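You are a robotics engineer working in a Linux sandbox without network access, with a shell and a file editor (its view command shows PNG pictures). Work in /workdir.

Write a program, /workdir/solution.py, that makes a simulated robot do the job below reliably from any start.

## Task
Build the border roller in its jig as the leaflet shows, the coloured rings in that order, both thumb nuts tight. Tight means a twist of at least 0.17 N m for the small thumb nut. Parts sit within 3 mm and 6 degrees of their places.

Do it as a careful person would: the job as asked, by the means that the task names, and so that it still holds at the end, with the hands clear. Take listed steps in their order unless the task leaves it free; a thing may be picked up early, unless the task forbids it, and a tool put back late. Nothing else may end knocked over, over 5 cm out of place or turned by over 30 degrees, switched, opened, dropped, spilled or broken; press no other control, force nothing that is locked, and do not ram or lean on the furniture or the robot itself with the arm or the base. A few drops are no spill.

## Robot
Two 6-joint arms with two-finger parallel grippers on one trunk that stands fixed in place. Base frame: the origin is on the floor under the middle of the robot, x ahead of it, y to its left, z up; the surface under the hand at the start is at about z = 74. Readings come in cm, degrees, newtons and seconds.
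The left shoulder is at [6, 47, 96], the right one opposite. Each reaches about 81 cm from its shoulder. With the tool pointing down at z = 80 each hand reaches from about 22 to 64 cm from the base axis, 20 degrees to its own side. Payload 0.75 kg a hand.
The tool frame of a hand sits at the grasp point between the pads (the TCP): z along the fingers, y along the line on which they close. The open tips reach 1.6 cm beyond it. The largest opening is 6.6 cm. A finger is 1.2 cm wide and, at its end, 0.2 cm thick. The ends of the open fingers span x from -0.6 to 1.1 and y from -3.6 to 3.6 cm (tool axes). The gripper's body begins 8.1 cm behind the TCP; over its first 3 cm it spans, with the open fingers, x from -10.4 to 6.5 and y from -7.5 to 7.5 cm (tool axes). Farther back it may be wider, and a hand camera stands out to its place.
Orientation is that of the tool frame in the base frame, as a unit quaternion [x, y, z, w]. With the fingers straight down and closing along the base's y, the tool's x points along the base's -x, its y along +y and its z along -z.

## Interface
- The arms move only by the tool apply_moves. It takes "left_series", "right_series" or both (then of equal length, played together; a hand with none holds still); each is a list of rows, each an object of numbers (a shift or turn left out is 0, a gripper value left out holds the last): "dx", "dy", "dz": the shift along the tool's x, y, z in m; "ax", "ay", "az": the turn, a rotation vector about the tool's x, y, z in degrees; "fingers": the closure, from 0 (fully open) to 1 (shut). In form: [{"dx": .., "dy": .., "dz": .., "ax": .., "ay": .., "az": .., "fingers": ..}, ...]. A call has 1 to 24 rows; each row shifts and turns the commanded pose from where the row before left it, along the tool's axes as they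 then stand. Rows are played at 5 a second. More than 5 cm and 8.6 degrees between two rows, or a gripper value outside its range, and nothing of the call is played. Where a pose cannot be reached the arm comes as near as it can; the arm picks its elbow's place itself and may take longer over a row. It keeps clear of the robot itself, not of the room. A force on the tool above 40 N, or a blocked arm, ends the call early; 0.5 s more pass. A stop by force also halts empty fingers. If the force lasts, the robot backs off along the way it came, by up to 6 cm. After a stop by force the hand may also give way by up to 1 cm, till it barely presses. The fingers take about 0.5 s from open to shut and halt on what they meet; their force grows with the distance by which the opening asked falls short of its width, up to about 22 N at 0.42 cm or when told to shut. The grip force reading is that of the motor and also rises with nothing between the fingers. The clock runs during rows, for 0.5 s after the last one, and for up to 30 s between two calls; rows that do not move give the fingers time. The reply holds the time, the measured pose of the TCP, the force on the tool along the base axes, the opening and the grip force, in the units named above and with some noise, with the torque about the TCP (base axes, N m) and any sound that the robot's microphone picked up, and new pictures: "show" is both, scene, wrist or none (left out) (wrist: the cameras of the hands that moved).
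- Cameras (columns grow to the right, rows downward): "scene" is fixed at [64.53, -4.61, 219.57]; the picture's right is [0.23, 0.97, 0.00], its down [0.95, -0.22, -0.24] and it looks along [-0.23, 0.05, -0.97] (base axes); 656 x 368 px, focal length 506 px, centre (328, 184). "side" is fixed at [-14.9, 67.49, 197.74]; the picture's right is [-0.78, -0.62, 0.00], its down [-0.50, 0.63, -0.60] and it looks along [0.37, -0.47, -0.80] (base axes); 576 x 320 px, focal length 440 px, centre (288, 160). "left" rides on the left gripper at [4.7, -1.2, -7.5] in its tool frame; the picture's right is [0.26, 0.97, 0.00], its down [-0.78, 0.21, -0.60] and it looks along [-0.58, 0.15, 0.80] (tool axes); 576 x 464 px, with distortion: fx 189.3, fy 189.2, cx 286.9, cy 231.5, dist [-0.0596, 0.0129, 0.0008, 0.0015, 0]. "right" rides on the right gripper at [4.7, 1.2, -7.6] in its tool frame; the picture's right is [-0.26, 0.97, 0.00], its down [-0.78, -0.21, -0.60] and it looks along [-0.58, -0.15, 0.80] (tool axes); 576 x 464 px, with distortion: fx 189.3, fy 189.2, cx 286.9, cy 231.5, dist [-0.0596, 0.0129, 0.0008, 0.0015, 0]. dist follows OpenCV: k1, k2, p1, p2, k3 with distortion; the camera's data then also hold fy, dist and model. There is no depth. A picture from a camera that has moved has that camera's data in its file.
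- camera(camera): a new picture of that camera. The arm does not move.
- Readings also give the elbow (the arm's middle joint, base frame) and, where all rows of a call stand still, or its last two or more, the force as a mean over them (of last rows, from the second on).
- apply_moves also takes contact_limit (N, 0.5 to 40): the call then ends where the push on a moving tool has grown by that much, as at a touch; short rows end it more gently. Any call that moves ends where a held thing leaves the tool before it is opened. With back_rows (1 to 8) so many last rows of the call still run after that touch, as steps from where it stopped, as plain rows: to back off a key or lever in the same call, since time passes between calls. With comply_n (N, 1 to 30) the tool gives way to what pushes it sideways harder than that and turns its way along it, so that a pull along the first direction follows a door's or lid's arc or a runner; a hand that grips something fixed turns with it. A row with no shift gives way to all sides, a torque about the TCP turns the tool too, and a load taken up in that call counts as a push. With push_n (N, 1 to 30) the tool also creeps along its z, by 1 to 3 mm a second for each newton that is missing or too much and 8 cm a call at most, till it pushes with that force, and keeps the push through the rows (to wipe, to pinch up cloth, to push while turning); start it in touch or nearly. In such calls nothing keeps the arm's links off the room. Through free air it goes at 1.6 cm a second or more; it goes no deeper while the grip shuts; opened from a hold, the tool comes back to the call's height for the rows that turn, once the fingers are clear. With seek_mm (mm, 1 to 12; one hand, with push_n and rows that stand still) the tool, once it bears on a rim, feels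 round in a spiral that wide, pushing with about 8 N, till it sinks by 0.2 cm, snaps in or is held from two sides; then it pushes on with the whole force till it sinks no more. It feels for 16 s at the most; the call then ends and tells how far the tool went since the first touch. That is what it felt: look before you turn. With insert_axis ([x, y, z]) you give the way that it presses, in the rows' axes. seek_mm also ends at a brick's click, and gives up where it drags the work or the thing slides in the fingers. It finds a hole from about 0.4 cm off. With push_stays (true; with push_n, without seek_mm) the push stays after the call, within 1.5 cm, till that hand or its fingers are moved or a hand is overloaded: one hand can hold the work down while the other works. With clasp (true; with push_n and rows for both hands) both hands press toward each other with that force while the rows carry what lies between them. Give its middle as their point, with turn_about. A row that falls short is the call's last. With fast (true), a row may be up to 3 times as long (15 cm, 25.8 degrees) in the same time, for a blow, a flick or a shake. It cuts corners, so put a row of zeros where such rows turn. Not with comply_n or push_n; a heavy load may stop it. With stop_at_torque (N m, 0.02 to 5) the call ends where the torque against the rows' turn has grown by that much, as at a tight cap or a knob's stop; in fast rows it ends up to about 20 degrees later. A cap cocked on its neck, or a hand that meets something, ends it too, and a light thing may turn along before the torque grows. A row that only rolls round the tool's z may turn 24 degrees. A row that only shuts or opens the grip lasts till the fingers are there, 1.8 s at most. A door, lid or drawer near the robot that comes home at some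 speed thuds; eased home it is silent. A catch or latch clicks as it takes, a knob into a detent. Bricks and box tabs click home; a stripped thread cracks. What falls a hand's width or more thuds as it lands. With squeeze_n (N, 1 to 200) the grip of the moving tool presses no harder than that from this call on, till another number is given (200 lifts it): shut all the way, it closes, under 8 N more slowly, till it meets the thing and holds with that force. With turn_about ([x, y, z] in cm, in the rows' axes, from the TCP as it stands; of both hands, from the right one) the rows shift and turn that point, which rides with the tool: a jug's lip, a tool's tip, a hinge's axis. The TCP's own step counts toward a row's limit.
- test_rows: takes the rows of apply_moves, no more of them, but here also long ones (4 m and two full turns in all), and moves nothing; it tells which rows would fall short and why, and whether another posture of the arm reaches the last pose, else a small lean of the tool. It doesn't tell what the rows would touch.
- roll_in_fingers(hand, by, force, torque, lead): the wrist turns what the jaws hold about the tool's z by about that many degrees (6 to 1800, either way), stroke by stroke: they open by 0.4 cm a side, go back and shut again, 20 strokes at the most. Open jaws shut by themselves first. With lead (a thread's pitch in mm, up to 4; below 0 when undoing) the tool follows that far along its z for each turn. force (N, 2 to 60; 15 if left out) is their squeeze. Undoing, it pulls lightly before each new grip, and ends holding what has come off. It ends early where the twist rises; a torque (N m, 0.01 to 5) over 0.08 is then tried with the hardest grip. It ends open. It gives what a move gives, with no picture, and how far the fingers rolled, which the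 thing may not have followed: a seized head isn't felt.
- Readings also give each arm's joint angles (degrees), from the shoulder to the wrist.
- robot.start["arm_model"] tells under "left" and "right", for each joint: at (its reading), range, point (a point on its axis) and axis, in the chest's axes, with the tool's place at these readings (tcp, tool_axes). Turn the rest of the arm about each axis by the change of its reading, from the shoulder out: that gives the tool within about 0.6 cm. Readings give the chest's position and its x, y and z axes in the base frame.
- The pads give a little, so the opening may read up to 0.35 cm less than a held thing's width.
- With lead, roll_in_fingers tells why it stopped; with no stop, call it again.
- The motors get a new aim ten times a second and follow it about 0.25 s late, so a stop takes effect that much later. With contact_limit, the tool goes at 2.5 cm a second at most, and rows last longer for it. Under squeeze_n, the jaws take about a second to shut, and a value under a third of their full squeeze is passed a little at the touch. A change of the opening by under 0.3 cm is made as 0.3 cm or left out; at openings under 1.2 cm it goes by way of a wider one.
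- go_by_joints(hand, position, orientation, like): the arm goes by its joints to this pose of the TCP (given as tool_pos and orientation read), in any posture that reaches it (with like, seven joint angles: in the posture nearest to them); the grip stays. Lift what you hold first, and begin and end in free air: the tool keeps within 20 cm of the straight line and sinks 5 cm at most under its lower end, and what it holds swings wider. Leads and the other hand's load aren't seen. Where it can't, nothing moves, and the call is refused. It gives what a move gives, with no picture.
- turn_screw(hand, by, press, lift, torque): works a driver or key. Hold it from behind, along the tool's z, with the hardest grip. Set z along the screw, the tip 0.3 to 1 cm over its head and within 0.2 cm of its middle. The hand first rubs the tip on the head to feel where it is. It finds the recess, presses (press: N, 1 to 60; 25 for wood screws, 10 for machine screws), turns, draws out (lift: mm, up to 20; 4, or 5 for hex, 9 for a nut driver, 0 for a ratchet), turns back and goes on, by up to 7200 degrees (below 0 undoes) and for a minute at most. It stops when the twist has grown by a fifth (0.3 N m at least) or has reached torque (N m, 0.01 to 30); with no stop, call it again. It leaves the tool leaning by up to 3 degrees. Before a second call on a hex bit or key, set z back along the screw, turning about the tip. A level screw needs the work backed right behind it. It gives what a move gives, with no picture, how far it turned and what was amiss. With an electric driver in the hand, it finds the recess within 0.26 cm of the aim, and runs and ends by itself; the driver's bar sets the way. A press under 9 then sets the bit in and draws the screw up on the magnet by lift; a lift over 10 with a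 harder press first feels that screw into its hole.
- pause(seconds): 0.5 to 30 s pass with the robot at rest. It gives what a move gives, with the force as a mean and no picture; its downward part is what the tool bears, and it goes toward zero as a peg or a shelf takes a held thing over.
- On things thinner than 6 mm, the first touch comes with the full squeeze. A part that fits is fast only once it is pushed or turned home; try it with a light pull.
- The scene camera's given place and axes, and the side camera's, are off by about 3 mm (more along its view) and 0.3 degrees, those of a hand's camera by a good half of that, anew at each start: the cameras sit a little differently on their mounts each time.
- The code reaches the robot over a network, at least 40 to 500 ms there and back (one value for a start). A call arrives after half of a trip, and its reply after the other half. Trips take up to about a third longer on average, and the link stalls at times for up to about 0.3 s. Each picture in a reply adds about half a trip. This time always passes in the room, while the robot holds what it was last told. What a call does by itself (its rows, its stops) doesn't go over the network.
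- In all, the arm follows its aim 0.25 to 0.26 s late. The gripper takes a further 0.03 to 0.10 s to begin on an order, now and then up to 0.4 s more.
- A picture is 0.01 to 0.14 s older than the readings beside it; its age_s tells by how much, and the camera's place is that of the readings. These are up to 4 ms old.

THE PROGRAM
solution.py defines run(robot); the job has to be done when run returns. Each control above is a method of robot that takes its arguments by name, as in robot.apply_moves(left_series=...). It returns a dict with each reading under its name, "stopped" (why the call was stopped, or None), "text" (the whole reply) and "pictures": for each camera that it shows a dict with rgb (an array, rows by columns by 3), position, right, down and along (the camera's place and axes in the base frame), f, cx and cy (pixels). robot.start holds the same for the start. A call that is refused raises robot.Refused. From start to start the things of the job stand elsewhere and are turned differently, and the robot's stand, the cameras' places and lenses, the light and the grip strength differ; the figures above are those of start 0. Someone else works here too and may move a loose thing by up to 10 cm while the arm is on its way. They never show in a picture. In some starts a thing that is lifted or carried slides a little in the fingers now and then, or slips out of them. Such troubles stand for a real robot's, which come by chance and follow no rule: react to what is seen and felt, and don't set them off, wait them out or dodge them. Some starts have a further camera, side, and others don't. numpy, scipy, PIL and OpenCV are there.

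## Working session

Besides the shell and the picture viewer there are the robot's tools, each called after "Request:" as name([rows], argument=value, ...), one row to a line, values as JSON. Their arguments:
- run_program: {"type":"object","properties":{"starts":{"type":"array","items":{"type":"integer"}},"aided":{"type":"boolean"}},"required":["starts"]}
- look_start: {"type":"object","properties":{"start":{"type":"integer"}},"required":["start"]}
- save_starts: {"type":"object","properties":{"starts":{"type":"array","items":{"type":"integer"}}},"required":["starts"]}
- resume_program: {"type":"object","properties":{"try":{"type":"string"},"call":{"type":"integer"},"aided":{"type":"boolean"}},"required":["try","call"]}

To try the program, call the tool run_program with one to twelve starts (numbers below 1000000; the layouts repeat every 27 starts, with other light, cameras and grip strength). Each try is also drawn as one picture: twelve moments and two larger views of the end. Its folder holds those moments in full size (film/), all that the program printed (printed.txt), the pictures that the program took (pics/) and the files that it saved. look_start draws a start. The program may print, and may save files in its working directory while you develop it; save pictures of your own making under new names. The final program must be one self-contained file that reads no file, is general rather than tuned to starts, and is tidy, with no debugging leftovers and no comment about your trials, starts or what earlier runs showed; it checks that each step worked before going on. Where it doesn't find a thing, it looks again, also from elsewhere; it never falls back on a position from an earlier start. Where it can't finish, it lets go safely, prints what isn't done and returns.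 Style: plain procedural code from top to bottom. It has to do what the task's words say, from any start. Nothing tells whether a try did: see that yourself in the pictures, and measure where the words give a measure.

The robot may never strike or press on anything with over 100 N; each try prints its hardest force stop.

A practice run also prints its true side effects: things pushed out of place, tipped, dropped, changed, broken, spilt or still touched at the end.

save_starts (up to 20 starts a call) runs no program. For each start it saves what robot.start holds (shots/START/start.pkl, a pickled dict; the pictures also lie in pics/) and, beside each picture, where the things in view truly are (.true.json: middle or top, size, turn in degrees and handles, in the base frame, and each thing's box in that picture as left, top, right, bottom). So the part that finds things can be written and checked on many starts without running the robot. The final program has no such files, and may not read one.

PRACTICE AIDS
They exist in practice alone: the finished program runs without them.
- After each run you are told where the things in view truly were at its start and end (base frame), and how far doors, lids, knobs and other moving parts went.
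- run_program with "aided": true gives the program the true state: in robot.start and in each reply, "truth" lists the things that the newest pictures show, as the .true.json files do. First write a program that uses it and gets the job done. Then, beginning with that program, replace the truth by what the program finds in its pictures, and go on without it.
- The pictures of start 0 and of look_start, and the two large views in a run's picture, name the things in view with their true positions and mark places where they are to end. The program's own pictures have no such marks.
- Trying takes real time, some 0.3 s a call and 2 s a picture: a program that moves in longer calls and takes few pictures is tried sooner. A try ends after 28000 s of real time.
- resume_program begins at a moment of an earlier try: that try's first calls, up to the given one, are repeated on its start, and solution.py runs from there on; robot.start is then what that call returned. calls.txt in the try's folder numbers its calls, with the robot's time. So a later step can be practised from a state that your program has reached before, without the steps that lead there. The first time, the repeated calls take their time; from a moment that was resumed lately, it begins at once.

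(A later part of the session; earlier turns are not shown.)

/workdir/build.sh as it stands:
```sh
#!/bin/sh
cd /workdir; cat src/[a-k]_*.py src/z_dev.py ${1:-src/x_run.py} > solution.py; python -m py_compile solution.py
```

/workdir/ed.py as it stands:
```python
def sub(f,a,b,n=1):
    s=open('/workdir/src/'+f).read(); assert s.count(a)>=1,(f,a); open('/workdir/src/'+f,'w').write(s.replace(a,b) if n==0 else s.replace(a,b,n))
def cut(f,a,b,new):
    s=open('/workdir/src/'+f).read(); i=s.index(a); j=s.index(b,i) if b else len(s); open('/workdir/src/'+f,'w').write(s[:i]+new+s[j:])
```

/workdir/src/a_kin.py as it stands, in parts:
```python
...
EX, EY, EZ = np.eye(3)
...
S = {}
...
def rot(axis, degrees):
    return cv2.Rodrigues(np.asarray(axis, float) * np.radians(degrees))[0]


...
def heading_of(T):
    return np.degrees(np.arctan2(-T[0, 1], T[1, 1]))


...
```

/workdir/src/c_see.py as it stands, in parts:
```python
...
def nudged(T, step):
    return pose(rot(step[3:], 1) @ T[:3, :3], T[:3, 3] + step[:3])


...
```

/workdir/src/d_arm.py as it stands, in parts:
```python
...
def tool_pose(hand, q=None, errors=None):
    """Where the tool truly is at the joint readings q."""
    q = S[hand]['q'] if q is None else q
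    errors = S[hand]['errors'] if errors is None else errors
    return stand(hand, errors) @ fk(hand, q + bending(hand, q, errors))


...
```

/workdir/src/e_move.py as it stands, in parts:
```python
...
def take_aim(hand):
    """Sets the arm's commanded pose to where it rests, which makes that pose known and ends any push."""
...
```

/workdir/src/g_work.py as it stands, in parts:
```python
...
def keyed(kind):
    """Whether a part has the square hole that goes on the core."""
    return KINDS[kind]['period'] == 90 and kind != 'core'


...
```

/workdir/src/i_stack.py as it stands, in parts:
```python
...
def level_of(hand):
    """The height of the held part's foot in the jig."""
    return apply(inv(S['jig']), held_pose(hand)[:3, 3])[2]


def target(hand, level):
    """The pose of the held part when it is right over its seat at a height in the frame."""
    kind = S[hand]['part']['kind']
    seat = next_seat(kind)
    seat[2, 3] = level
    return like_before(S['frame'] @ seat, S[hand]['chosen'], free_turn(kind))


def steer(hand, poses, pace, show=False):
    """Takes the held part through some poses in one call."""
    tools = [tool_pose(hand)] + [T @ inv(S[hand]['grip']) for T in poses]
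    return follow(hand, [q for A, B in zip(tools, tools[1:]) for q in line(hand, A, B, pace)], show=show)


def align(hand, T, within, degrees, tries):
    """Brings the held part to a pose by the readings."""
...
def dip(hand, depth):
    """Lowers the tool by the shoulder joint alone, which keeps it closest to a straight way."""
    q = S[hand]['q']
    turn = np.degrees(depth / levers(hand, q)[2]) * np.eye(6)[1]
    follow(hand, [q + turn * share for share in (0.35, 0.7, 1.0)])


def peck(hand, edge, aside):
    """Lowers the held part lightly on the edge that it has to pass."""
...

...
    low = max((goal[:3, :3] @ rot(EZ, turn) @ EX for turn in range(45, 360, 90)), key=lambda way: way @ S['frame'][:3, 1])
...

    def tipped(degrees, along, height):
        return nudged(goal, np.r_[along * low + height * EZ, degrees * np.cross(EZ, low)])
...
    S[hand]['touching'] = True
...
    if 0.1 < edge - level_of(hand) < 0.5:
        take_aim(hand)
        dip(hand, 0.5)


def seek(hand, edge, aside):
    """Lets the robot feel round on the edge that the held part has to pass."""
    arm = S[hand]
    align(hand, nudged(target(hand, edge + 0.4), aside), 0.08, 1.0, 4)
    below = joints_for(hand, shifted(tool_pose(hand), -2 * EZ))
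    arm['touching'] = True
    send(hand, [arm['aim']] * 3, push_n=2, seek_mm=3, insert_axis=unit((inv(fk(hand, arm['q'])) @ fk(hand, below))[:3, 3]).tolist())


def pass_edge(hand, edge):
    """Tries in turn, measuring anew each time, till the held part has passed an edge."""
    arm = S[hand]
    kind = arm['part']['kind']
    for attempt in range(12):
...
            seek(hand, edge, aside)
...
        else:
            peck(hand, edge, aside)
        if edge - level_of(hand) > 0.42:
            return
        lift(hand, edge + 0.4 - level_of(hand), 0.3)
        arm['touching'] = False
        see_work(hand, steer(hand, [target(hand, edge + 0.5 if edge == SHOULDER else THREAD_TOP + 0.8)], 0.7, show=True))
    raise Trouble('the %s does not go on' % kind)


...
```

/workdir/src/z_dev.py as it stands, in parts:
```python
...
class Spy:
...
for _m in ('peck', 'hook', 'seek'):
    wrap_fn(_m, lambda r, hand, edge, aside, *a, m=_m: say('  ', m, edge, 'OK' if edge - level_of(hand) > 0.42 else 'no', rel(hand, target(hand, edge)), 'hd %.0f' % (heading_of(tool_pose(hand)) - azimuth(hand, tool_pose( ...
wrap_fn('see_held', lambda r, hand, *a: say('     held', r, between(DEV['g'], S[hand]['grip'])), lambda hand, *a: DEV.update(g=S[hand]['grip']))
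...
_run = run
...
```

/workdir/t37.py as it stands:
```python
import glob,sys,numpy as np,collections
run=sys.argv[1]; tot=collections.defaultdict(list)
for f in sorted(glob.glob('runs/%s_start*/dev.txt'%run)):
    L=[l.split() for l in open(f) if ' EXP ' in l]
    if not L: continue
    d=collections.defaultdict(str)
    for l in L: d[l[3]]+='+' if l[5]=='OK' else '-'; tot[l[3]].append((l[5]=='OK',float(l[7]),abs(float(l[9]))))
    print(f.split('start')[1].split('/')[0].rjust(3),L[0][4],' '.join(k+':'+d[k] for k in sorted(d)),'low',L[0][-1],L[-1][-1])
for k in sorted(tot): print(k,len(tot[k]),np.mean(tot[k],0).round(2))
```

Request:
run_program(starts=[21,22,16,3,8,15,11])

```text
start 21: the program ran to its end; ended at 574 s after 330 calls; force stops 0; side effects: br ring6 is still touched; picture: runs/029_start21/film.png
truly, at the start (base frame, cm): white bush middle [30.1, 4.6, 75.3], turned 27.0 degrees; square core middle [60.7, 15.0, 79.1], turned -26.0 degrees; black bar ring middle [50.3, 27.2, 75.3], turned -173.0 degrees; red dot ring middle [45.6, -21.3, 75.4], turned 117.0 degrees; yellow diamond ring middle [30.3, 21.4, 75.4], turned -13.0 degrees; green leaf ring middle [36.0, -34.3, 75.7], turned -61.0 degrees; yellow diamond ring middle [59.1, 26.4, 75.4], turned -95.0 degrees; red dot ring middle [49.9, 16.2, 75.4], turned 95.0 degrees; black bar ring middle [33.6, -11.5, 75.3], turned 135.0 degrees; end disc middle [51.0, -36.0, 75.3], turned 83.0 degrees; white bush middle [56.5, -17.6, 75.3], turned 159.0 degrees; blue side plate middle [55.5, -26.5, 76.0], turned -90.0 degrees; small thumb nut middle [33.3, -23.7, 75.6], turned 17.0 degrees; small thumb nut middle [61.0, -8.5, 75.6], turned 128.0 degrees; blue roller frame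 middle [49.5, -4.6, 81.4], turned -90.0 degrees; roller work board middle [46.0, -1.0, 76.0], turned -90.0 degrees
truly, at the end (base frame, cm): white bush middle [49.8, 3.2, 75.9], turned -17.0 degrees; square core middle [49.7, 3.2, 80.5], turned -73.0 degrees; black bar ring middle [50.3, 27.2, 75.3], turned -173.0 degrees; red dot ring middle [45.6, -21.3, 75.4], turned 117.0 degrees; yellow diamond ring middle [30.3, 21.4, 75.4], turned -13.0 degrees; green leaf ring middle [36.0, -34.3, 75.7], turned -61.0 degrees; yellow diamond ring middle [59.1, 26.4, 75.4], turned -95.0 degrees; red dot ring middle [49.9, 16.2, 75.4], turned 95.0 degrees; black bar ring middle [49.8, 3.2, 89.1], turned 106.0 degrees; end disc middle [51.0, -36.0, 75.3], turned 83.0 degrees; white bush middle [56.5, -17.6, 75.3], turned 158.0 degrees; blue side plate middle [55.5, -26.5, 76.0], turned -90.0 degrees; small thumb nut middle [33.3, -23.7, 75.6], turned 17.0 degrees; small thumb nut middle [61.0, -8.5, 75.6], turned 127.0 degrees; blue roller frame middle [49.4, -4.5, 81.5], turned -92.0 degrees; roller work board middle [46.0, -1.0, 76.0], turned -90.0 degrees
real 1044 s

start 22: the program ran to its end; ended at 631 s after 343 calls; force stops 0; side effects: br ring0 is still touched; picture: runs/029_start22/film.png
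truly, at the start (base frame, cm): white bush middle [48.3, 38.7, 75.3], turned 102.0 degrees; square core middle [64.4, 9.3, 79.1], turned -21.0 degrees; black bar ring middle [55.6, 27.7, 75.3], turned -36.0 degrees; red dot ring middle [61.5, -8.8, 75.4], turned 11.0 degrees; yellow diamond ring middle [40.0, 24.4, 75.4], turned 151.0 degrees; green leaf ring middle [39.0, -33.6, 75.7], turned 46.0 degrees; yellow diamond ring middle [66.5, 25.2, 75.4], turned -90.0 degrees; red dot ring middle [51.8, 14.6, 75.4], turned 77.0 degrees; black bar ring middle [42.2, -10.4, 75.3], turned 84.0 degrees; end disc middle [54.2, -38.2, 75.3], turned 46.0 degrees; white bush middle [40.4, -3.2, 75.3], turned 153.0 degrees; blue side plate middle [60.5, -26.5, 76.0], turned -90.0 degrees; small thumb nut middle [49.5, -16.7, 75.6], turned -49.0 degrees; small thumb nut middle [57.0, -18.8, 75.6], turned -62.0 degrees; blue roller frame middle [54.5, -4.6, 81.4], turned -90.0 degrees; roller work board middle [51.0, -1.0, 76.0], turned -90.0 degrees
truly, at the end (base frame, cm): white bush middle [48.3, 38.7, 75.3], turned 102.0 degrees; square core middle [54.4, 3.2, 80.5], turned -64.0 degrees; black bar ring middle [54.6, 3.2, 89.1], turned -64.0 degrees; red dot ring middle [61.5, -8.8, 75.4], turned 11.0 degrees; yellow diamond ring middle [40.0, 24.4, 75.4], turned 151.0 degrees; green leaf ring middle [39.0, -33.6, 75.7], turned 46.0 degrees; yellow diamond ring middle [66.5, 25.2, 75.4], turned -90.0 degrees; red dot ring middle [51.8, 14.6, 75.4], turned 76.0 degrees; black bar ring middle [42.2, -10.4, 75.3], turned 84.0 degrees; end disc middle [54.2, -38.2, 75.3], turned 46.0 degrees; white bush middle [54.4, 3.2, 75.9], turned 160.0 degrees; blue side plate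 middle [60.5, -26.5, 76.0], turned -90.0 degrees; small thumb nut middle [49.5, -16.7, 75.6], turned -49.0 degrees; small thumb nut middle [57.0, -18.8, 75.6], turned -62.0 degrees; blue roller frame middle [54.5, -4.4, 81.5], turned -90.0 degrees; roller work board middle [51.0, -1.0, 76.0], turned -90.0 degrees
31 Setback: the fingers missed the bush
real 1090 s

start 16: the program crashed; ended at 233 s after 89 calls; force stops 0; side effects: none; picture: runs/029_start16/film.png
truly, at the start (base frame, cm): white bush middle [28.2, 6.6, 74.4], turned -25.0 degrees; square core middle [59.2, 9.3, 79.1], turned -51.0 degrees; black bar ring middle [43.5, 34.3, 75.3], turned -104.0 degrees; red dot ring middle [56.8, -15.5, 75.4], turned -111.0 degrees; yellow diamond ring middle [32.4, 21.6, 75.4], turned -124.0 degrees; green leaf ring middle [37.6, -35.8, 75.7], turned 175.0 degrees; yellow diamond ring middle [57.8, 26.0, 75.4], turned -13.0 degrees; red dot ring middle [44.5, 12.5, 75.4], turned -25.0 degrees; black bar ring middle [33.4, -21.8, 75.3], turned 56.0 degrees; end disc middle [44.7, -33.5, 75.3], turned 99.0 degrees; white bush middle [34.0, -1.7, 75.3], turned 136.0 degrees; blue side plate middle [55.5, -26.5, 76.0], turned -90.0 degrees; small thumb nut middle [61.2, -4.7, 75.6], turned -131.0 degrees; small thumb nut middle [59.1, 2.5, 75.6], turned -141.0 degrees; blue roller frame middle [49.5, -4.6, 81.4], turned -90.0 degrees; roller work board middle [46.0, -1.0, 76.0], turned -90.0 degrees
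truly, at the end (base frame, cm): white bush middle [28.2, 6.6, 74.4], turned -25.0 degrees; square core middle [49.5, 3.2, 80.5], turned -42.0 degrees; black bar ring middle [43.5, 34.3, 75.3], turned -104.0 degrees; red dot ring middle [56.8, -15.5, 75.4], turned -111.0 degrees; yellow diamond ring middle [32.4, 21.6, 75.4], turned -124.0 degrees; green leaf ring middle [37.5, -30.6, 75.7], turned 175.0 degrees; yellow diamond ring middle [57.8, 26.0, 75.4], turned -13.0 degrees; red dot ring middle [44.5, 12.5, 75.4], turned -25.0 degrees; black bar ring middle [33.4, -21.8, 75.3], turned 56.0 degrees; end disc middle [44.7, -33.5, 75.3], turned 99.0 degrees; white bush middle [49.5, 3.2, 75.9], turned 169.0 degrees; blue side plate middle [55.5, -26.5, 76.0], turned -90.0 degrees; small thumb nut middle [61.2, -4.7, 75.6], turned -131.0 degrees; small thumb nut middle [59.1, 2.5, 75.6], turned -141.0 degrees; blue roller frame middle [49.5, -4.4, 81.5], turned -90.0 degrees; roller work board middle [46.0, -1.0, 76.0], turned -90.0 degrees
real 339 s
Traceback (most recent call last):
  File "solution.py", line 1798, in run
    try: dev_run(robot)
         ~~~~~~~^^^^^^^
  File "solution.py", line 1832, in dev_run
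    hand = fetch(kind); arm = S[hand]
  File "solution.py", line 1440, in fetch
    relocate(max(loose(kind), key=lambda p: plan_moving(p, obstacles(p))[0]))
    ~~~~~~~~^^^^^^^^^^^^^^^^^^^^^^^^^^^^^^^^^^^^^^^^^^^^^^^^^^^^^^^^^^^^^^^^^
  File "solution.py", line 1418, in relocate
    take(hand, part, G)
    ~~~~^^^^^^^^^^^^^^^
  File "solution.py", line 1766, in g
    r = f(*a, **k); after(r, *a, **k); return r
  File "solution.py", line 1353, in take
    see_again(part, glide(hand, shifted(part['T'] @ G, hover * EZ), show=True))
    ~~~~~~~~~^^^^^^^^^^^^^^^^^^^^^^^^^^^^^^^^^^^^^^^^^^^^^^^^^^^^^^^^^^^^^^^^^^
  File "solution.py", line 1766, in g
    r = f(*a, **k); after(r, *a, **k); return r
  File "solution.py", line 1328, in see_again
    raise Trouble('the %s is not where it was' % kind)
<run_path>.Trouble: the green ring is not where it was

start 3: the program crashed; ended at 332 s after 169 calls; force stops 0; side effects: br ring5 is still touched; picture: runs/029_start3/film.png
truly, at the start (base frame, cm): white bush middle [33.5, -16.4, 74.4], turned -54.0 degrees; square core middle [59.5, 12.5, 79.1], turned -90.0 degrees; black bar ring middle [53.2, 33.5, 75.3], turned -165.0 degrees; red dot ring middle [64.5, -17.2, 75.4], turned -126.0 degrees; yellow diamond ring middle [37.7, 24.0, 75.4], turned -4.0 degrees; green leaf ring middle [37.9, -32.4, 75.7], turned -87.0 degrees; yellow diamond ring middle [59.4, 20.7, 75.4], turned 139.0 degrees; red dot ring middle [48.2, 11.2, 75.4], turned -3.0 degrees; black bar ring middle [38.4, -7.7, 75.3], turned -145.0 degrees; end disc middle [47.7, -35.1, 75.3], turned -56.0 degrees; white bush middle [62.4, 3.0, 75.3], turned 69.0 degrees; blue side plate middle [60.5, -26.5, 76.0], turned -90.0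 degrees; small thumb nut middle [47.9, -19.3, 75.6], turned 59.0 degrees; small thumb nut middle [53.6, -20.5, 75.6], turned 127.0 degrees; blue roller frame middle [54.5, -4.6, 81.4], turned -90.0 degrees; roller work board middle [51.0, -1.0, 76.0], turned -90.0 degrees
truly, at the end (base frame, cm): white bush middle [54.8, 3.1, 75.9], turned 3.0 degrees; square core middle [54.8, 3.0, 80.5], turned -152.0 degrees; black bar ring middle [53.4, 33.3, 75.3], turned -165.0 degrees; red dot ring middle [64.7, -17.4, 75.4], turned -126.0 degrees; yellow diamond ring middle [37.9, 23.8, 75.4], turned -4.0 degrees; green leaf ring middle [38.1, -32.6, 75.7], turned -87.0 degrees; yellow diamond ring middle [59.6, 20.5, 75.4], turned 139.0 degrees; red dot ring middle [54.9, 2.7, 85.5], turned -61.0 degrees; black bar ring middle [38.6, -7.9, 75.3], turned -146.0 degrees; end disc middle [47.8, -35.3, 75.3], turned -56.0 degrees; white bush middle [62.6, 2.8, 75.3], turned 69.0 degrees; blue side plate middle [60.7, -26.7, 76.0], turned -90.0 degrees; small thumb nut middle [48.1, -19.5, 75.6], turned 59.0 degrees; small thumb nut middle [53.8, -20.7, 75.6], turned 127.0 degrees; blue roller frame middle [54.7, -4.6, 81.5], turned -91.0 degrees; roller work board middle [51.2, -1.2, 76.0], turned -90.0 degrees
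real 585 s
Traceback (most recent call last):
  File "solution.py", line 1798, in run
    try: dev_run(robot)
         ~~~~~~~^^^^^^^
  File "solution.py", line 1838, in dev_run
    text = hook2(hand, edge, **VARIANTS[name])
  File "solution.py", line 1822, in hook2
    steer(hand, [tipped(0, -over / 2, -0.4), tipped(0, 0, -0.65)], 0.2); o.append(at())
    ~~~~~^^^^^^^^^^^^^^^^^^^^^^^^^^^^^^^^^^^^^^^^^^^^^^^^^^^^^^^^^^^^^^
  File "solution.py", line 1466, in steer
    return follow(hand, [q for A, B in zip(tools, tools[1:]) for q in line(hand, A, B, pace)], show=show)
  File "solution.py", line 749, in follow
    raise Trouble('a pose is beyond the reach of the %s arm' % hand)
<run_path>.Trouble: a pose is beyond the reach of the left arm

start 8: the program ran to its end; ended at 624 s after 362 calls; force stops 0; side effects: br ring3 is still touched; picture: runs/029_start8/film.png
truly, at the start (base frame, cm): white bush middle [28.8, -5.6, 74.4], turned 24.0 degrees; square core middle [61.0, 8.5, 79.1], turned -168.0 degrees; black bar ring middle [47.3, 33.1, 75.3], turned -17.0 degrees; red dot ring middle [57.2, -12.9, 75.4], turned -23.0 degrees; yellow diamond ring middle [40.1, 25.6, 75.4], turned 2.0 degrees; green leaf ring middle [33.2, -38.2, 75.7], turned -37.0 degrees; yellow diamond ring middle [60.9, 21.2, 75.4], turned 136.0 degrees; red dot ring middle [44.5, 12.5, 75.4], turned -25.0 degrees; black bar ring middle [35.2, -18.8, 75.3], turned 72.0 degrees; end disc middle [41.5, -31.2, 75.3], turned -5.0 degrees; white bush middle [43.5, -19.5, 75.3], turned -145.0 degrees; blue side plate middle [55.5, -26.5, 76.0], turned -90.0 degrees; small thumb nut middle [43.7, -12.3, 75.6], turned 76.0 degrees; small thumb nut middle [33.2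, 0.1, 75.6], turned 69.0 degrees; blue roller frame middle [49.5, -4.6, 81.4], turned -90.0 degrees; roller work board middle [46.0, -1.0, 76.0], turned -90.0 degrees
truly, at the end (base frame, cm): square core middle [49.5, 3.3, 80.5], turned -162.0 degrees; black bar ring middle [47.3, 33.1, 75.3], turned -17.0 degrees; red dot ring middle [57.2, -12.9, 75.4], turned -23.0 degrees; yellow diamond ring middle [40.1, 25.6, 75.4], turned 2.0 degrees; green leaf ring middle [49.6, 3.4, 89.4], turned -72.0 degrees; yellow diamond ring middle [60.9, 21.2, 75.4], turned 136.0 degrees; red dot ring middle [44.5, 12.5, 75.4], turned -25.0 degrees; black bar ring middle [35.2, -18.8, 75.3], turned 72.0 degrees; end disc middle [41.5, -31.2, 75.3], turned -5.0 degrees; white bush middle [43.5, -19.5, 75.3], turned -145.0 degrees; blue side plate middle [55.5, -26.5, 76.0], turned -90.0 degrees; small thumb nut middle [43.7, -12.3, 75.6], turned 76.0 degrees; small thumb nut middle [33.2, 0.1, 75.6], turned 69.0 degrees; blue roller frame middle [49.6, -4.4, 81.5], turned -90.0 degrees; roller work board middle [46.0, -1.0, 76.0], turned -90.0 degrees; border roller leaflet middle [78.7, -6.9, 87.3], turned -93.0 degrees
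real 1100 s

start 15: the program ran to its end; ended at 583 s after 313 calls; force stops 0; side effects: br ring3 is still touched; picture: runs/029_start15/film.png
truly, at the start (base frame, cm): white bush middle [27.8, 0.7, 75.3], turned 5.0 degrees; square core middle [50.4, 4.2, 79.1], turned 175.0 degrees; black bar ring middle [37.2, 16.6, 75.3], turned 36.0 degrees; red dot ring middle [50.4, -14.2, 75.4], turned -11.0 degrees; yellow diamond ring middle [28.6, 18.0, 75.4], turned -99.0 degrees; green leaf ring middle [32.2, -39.3, 75.7], turned 112.0 degrees; yellow diamond ring middle [49.9, 18.5, 75.4], turned 7.0 degrees; red dot ring middle [37.9, 4.1, 75.4], turned 84.0 degrees; black bar ring middle [33.3, -21.1, 75.3], turned 86.0 degrees; end disc middle [58.2, -37.9, 75.0], turned -167.0 degrees; white bush middle [52.1, -22.3, 75.3], turned 76.0 degrees; blue side plate middle [50.5, -31.5, 76.0], turned -90.0 degrees; small thumb nut middle [58.9, -18.4, 74.7], turned 7.0 degrees; small thumb nut middle [44.1, -25.8, 75.6], turned -143.0 degrees; blue roller frame middle [44.5, -9.6, 81.4], turned -90.0 degrees; roller work board middle [41.0, -6.0, 76.0], turned -90.0 degrees
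truly, at the end (base frame, cm): white bush middle [44.5, -1.8, 75.9], turned 49.0 degrees; square core middle [44.6, -1.7, 80.5], turned -148.0 degrees; black bar ring middle [37.2, 16.6, 75.3], turned 36.0 degrees; red dot ring middle [50.4, -14.2, 75.4], turned -11.0 degrees; yellow diamond ring middle [28.6, 18.0, 75.4], turned -99.0 degrees; green leaf ring middle [44.7, -1.8, 89.8], turned -148.0 degrees; yellow diamond ring middle [49.9, 18.5, 75.4], turned 7.0 degrees; red dot ring middle [37.9, 4.1, 75.4], turned 84.0 degrees; black bar ring middle [33.3, -21.1, 75.3], turned 86.0 degrees; end disc middle [58.3, -37.9, 75.0], turned -167.0 degrees; white bush middle [52.1, -22.3, 75.3], turned 76.0 degrees; blue side plate middle [50.5, -31.5, 76.0], turned -90.0 degrees; small thumb nut middle [58.9, -18.4, 74.7], turned 7.0 degrees; small thumb nut middle [44.1, -25.8, 75.6], turned -143.0 degrees; blue roller frame middle [44.5, -9.4, 81.5], turned -90.0 degrees; roller work board middle [41.0, -6.0, 76.0], turned -90.0 degrees
real 1147 s

start 11: the program crashed; ended at 206 s after 84 calls; force stops 0; side effects: none; picture: runs/029_start11/film.png
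truly, at the start (base frame, cm): white bush middle [28.2, 6.9, 74.4], turned 161.0 degrees; square core middle [52.3, 11.5, 79.1], turned 20.0 degrees; black bar ring middle [43.8, 27.5, 75.3], turned 110.0 degrees; red dot ring middle [34.7, -4.3, 75.4], turned -179.0 degrees; yellow diamond ring middle [33.5, 23.7, 75.4], turned 37.0 degrees; green leaf ring middle [33.2, -38.5, 75.7], turned -173.0 degrees; yellow diamond ring middle [58.2, 24.0, 75.4], turned 119.0 degrees; red dot ring middle [44.3, 14.1, 75.4], turned -163.0 degrees; black bar ring middle [36.0, -20.0, 75.3], turned -12.0 degrees; end disc middle [49.4, -27.0, 75.3], turned 109.0 degrees; white bush middle [56.8, -8.1, 75.3], turned 116.0 degrees; blue side plate middle [55.5, -26.5, 76.0], turned -90.0 degrees; small thumb nut middle [44.3, -9.6, 75.6], turned 136.0 degrees; small thumb nut middle [44.4, -14.3, 75.6], turned 62.0 degrees; blue roller frame middle [49.5, -4.6, 81.4], turned -90.0 degrees; roller work board middle [46.0, -1.0, 76.0], turned -90.0 degrees
truly, at the end (base frame, cm): white bush middle [49.5, 3.2, 75.9], turned 99.0 degrees; square core middle [49.5, 3.3, 80.5], turned 40.0 degrees; black bar ring middle [43.8, 27.5, 75.3], turned 110.0 degrees; red dot ring middle [34.7, -4.3, 75.4], turned -179.0 degrees; yellow diamond ring middle [33.5, 23.7, 75.4], turned 37.0 degrees; green leaf ring middle [35.7, 8.1, 75.7], turned 168.0 degrees; yellow diamond ring middle [58.2, 24.0, 75.4], turned 119.0 degrees; red dot ring middle [44.3, 14.1, 75.4], turned -163.0 degrees; black bar ring middle [36.0, -20.0, 75.3], turned -12.0 degrees; end disc middle [49.4, -27.0, 75.3], turned 109.0 degrees; white bush middle [56.8, -8.1, 75.3], turned 116.0 degrees; blue side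 plate middle [55.5, -26.5, 76.0], turned -90.0 degrees; small thumb nut middle [44.3, -9.6, 75.6], turned 135.0 degrees; small thumb nut middle [44.4, -14.3, 75.6], turned 61.0 degrees; roller work board middle [46.0, -1.0, 76.0], turned -90.0 degrees; blue roller frame middle [49.5, -4.4, 81.5], turned -90.0 degrees
real 310 s
Traceback (most recent call last):
  File "solution.py", line 1798, in run
    try: dev_run(robot)
         ~~~~~~~^^^^^^^
  File "solution.py", line 1832, in dev_run
    hand = fetch(kind); arm = S[hand]
  File "solution.py", line 1438, in fetch
    take(hand, part, G)
    ~~~~^^^^^^^^^^^^^^^
  File "solution.py", line 1766, in g
    r = f(*a, **k); after(r, *a, **k); return r
  File "solution.py", line 1350, in take
    see_again(part, travel(hand, shifted(part['T'] @ G, (5.5 if kind == 'core' else 4.5) * EZ), wide(kind), show=True))
    ~~~~~~~~~^^^^^^^^^^^^^^^^^^^^^^^^^^^^^^^^^^^^^^^^^^^^^^^^^^^^^^^^^^^^^^^^^^^^^^^^^^^^^^^^^^^^^^^^^^^^^^^^^^^^^^^^^^
  File "solution.py", line 1766, in g
    r = f(*a, **k); after(r, *a, **k); return r
  File "solution.py", line 1328, in see_again
    raise Trouble('the %s is not where it was' % kind)
<run_path>.Trouble: the green ring is not where it was
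```

```bash
cd /workdir && python t37.py 029; grep -h EXP runs/029_start*/dev.txt | grep " no " | cut -c15- | grep -E "^[GHJ]" | sort -s -k1,1 | head -30
```

```text
 15 gre G:+++++ H:-++++ I:+++++ J:+++++ K:+-+++ low 9 9
 21 bla G:+-++- H:+---- I:+-++- J:++++- K:+-+++ low -39 -39
 22 bla G:---++ H:+--++ I:+--++ J:+-+++ K:++++- low -39 -38
  3 red G:- H:+ I:+ J:- K:+ low -26 -26
  8 gre G:+-+++ H:++-+- I:+--+- J:+-+-+ K:+-+-- low -56 -53
G 21 [0.67 0.04 1.18]
H 21 [0.57 0.02 1.56]
I 21 [0.67 0.03 0.68]
J 21 [0.76 0.04 1.98]
K 21 [0.71 0.03 0.63]
G bla no slide 0.11 turn -0.1 0.30 -0.19 0.38 | 0.15 -0.30 0.27 | -0.18 -0.15 0.03 | -0.09 -0.20 -0.11 | -0.08 -0.23 -0.13 low -40
G bla no slide 0.03 turn -3.2 0.45 -0.04 0.18 | 0.02 -0.22 0.35 | -0.05 -0.32 0.18 | -0.01 -0.38 0.05 low -39
G bla no slide 0.01 turn 1.2 0.15 0.06 0.50 | -0.07 0.33 0.57 | -0.10 0.26 0.29 | -0.05 0.35 0.13 low -41
G bla no slide 0.02 turn 1.8 0.31 0.09 0.31 | -0.07 0.22 0.55 | -0.14 0.16 0.31 | -0.06 0.32 0.00 low -41
G bla no slide 0.03 turn -0.6 0.30 0.08 0.35 | 0.05 -0.21 0.40 | 0.06 -0.17 -0.06 | 0.05 -0.25 0.02 low -40
G red no slide 0.07 turn -9.8 0.36 0.03 0.28 | 0.02 0.21 0.38 | -0.04 0.26 0.13 | -0.05 0.29 -0.01 low -27
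G gre no slide 0.03 turn -3.0 0.30 0.05 0.28 | 0.15 -0.27 0.27 | 0.18 -0.31 0.12 | 0.18 -0.38 0.15 low -54
H gre no slide 0.01 turn -2.7 0.22 -0.12 0.33 | -0.12 0.03 0.29 | -0.19 -0.12 0.09 | -0.15 -0.03 -0.10 | -0.18 -0.09 -0.08 low 9
H bla no slide 0.02 turn -5.2 0.34 0.07 0.27 | 0.16 -0.35 0.31 | 0.05 -0.48 0.18 | -0.01 -0.52 0.11 low -39
H bla no slide 0.03 turn -5.1 0.32 -0.27 0.39 | 0.09 -0.40 0.30 | -0.05 -0.40 0.15 | -0.03 -0.45 0.08 low -39
H bla no slide 0.02 turn -0.4 0.33 0.01 0.26 | 0.01 -0.06 0.17 | -0.05 -0.09 -0.03 | -0.00 -0.15 -0.15 | 0.01 -0.18 -0.16 low -40
H bla no slide 0.01 turn -0.6 0.34 0.05 0.21 | 0.01 -0.28 0.41 | 0.00 -0.27 0.11 | -0.00 -0.45 0.06 low -40
H bla no slide 0.01 turn -10.4 0.27 0.03 0.32 | -0.06 0.19 0.39 | 0.00 0.35 0.25 | -0.07 0.42 0.16 low -40
H bla no slide 0.03 turn 0.1 0.32 0.02 0.26 | 0.19 -0.34 0.45 | 0.15 -0.35 0.19 | 0.12 -0.36 0.20 low -40
H gre no slide 0.02 turn -1.9 0.31 0.16 0.16 | 0.23 -0.17 0.39 | 0.09 -0.24 0.06 | 0.08 -0.34 0.14 low -53
H gre no slide 0.01 turn 0.3 0.25 -0.18 0.40 | 0.02 0.16 0.02 | -0.02 -0.07 -0.19 | 0.02 -0.33 -0.04 low -53
J bla no slide 0.02 turn -3.8 0.28 0.00 0.38 | 0.15 -0.23 0.24 | 0.02 -0.26 0.06 | 0.08 -0.54 0.05 low -39
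J bla no slide 0.02 turn -11.8 0.09 -0.02 0.41 | 0.08 0.12 0.39 | -0.01 0.37 0.28 | -0.05 0.45 0.14 low -40
J red no slide 0.26 turn -8.0 0.30 0.05 0.13 | 0.01 -0.16 0.43 | -0.01 -0.20 0.13 | 0.12 -0.11 0.02 low -26
J gre no slide 0.01 turn -4.3 0.28 0.04 0.35 | 0.10 -0.28 0.42 | 0.03 -0.39 0.10 | 0.04 -0.35 0.10 low -54
J gre no slide 0.02 turn -5.3 0.28 0.02 0.45 | 0.02 -0.29 0.52 | -0.26 -0.37 0.27 | -0.10 -0.37 0.09 low -53
```

```bash
cd /workdir && python - <<'EOF'
from ed import *
cut('i_stack.py','def hook','def seek','''def hook(hand, edge, aside, tilt):
    """Tips the held ring, dips its low corner past the core's, draws the two corners together and rights it."""
    goal, gap, over = nudged(target(hand, edge), aside), 0.04 + 0.011 * tilt, 0.03 + 0.007 * tilt
    low = max((goal[:3, :3] @ rot(EZ, turn) @ EX for turn in range(45, 360, 90)), key=lambda way: way @ S['frame'][:3, 1])
    hover = 0.018 * tilt - 0.1

    def tipped(degrees, along, height):
        return nudged(goal, np.r_[along * low + height * EZ, degrees * np.cross(EZ, low)])
    align(hand, tipped(tilt, gap, hover + 0.45), 0.08, 1.5, 4)
    S[hand]['touching'] = True
    for poses in ([tipped(tilt, gap, hover)], [tipped(tilt, -over, hover)], [tipped(7, -over, -0.1)], [tipped(0, -over / 2, -0.4), tipped(0, 0, -0.65)]):
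        steer(hand, poses, 0.2)
    if 0.1 < edge - level_of(hand) < 0.5:
        take_aim(hand)
        dip(hand, 0.5)


''')
cut('i_stack.py',"        ahead, left, turn = S['chance']","        if edge - level_of(hand) > 0.42:","""        ahead, left = S['chance'].normal(size=2) * min(attempt / 4, 1) * [0.06, 0.04]
        aside = np.r_[rot(EZ, heading_of(tool_pose(hand))) @ [ahead + 0.05 * (not keyed(kind)), left, 0], 0, 0, 0]
        if attempt in ((7, 11) if keyed(kind) else (3, 7, 11)):
            seek(hand, edge, aside)
        elif keyed(kind):
            hook(hand, edge, aside, 22 if attempt % 2 else 10)
        else:
            peck(hand, edge, aside)
""")
sub('z_dev.py',"lambda r, hand, edge, aside, m=_m:","lambda r, hand, edge, aside, *a, m=_m:")
EOF
cat > src/x_run.py <<'EOF'
def dev_run(robot):
    _run(Spy(robot))
EOF
./build.sh && sed -n 72,92p src/i_stack.py
```

```text
def seek(hand, edge, aside):
    """Lets the robot feel round on the edge that the held part has to pass."""
    arm = S[hand]
    align(hand, nudged(target(hand, edge + 0.4), aside), 0.08, 1.0, 4)
    below = joints_for(hand, shifted(tool_pose(hand), -2 * EZ))
    arm['touching'] = True
    send(hand, [arm['aim']] * 3, push_n=2, seek_mm=3, insert_axis=unit((inv(fk(hand, arm['q'])) @ fk(hand, below))[:3, 3]).tolist())


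def pass_edge(hand, edge):
    """Tries in turn, measuring anew each time, till the held part has passed an edge."""
    arm = S[hand]
    kind = arm['part']['kind']
    for attempt in range(12):
        ahead, left = S['chance'].normal(size=2) * min(attempt / 4, 1) * [0.06, 0.04]
        aside = np.r_[rot(EZ, heading_of(tool_pose(hand))) @ [ahead + 0.05 * (not keyed(kind)), left, 0], 0, 0, 0]
        if attempt in ((7, 11) if keyed(kind) else (3, 7, 11)):
            seek(hand, edge, aside)
        elif keyed(kind):
```

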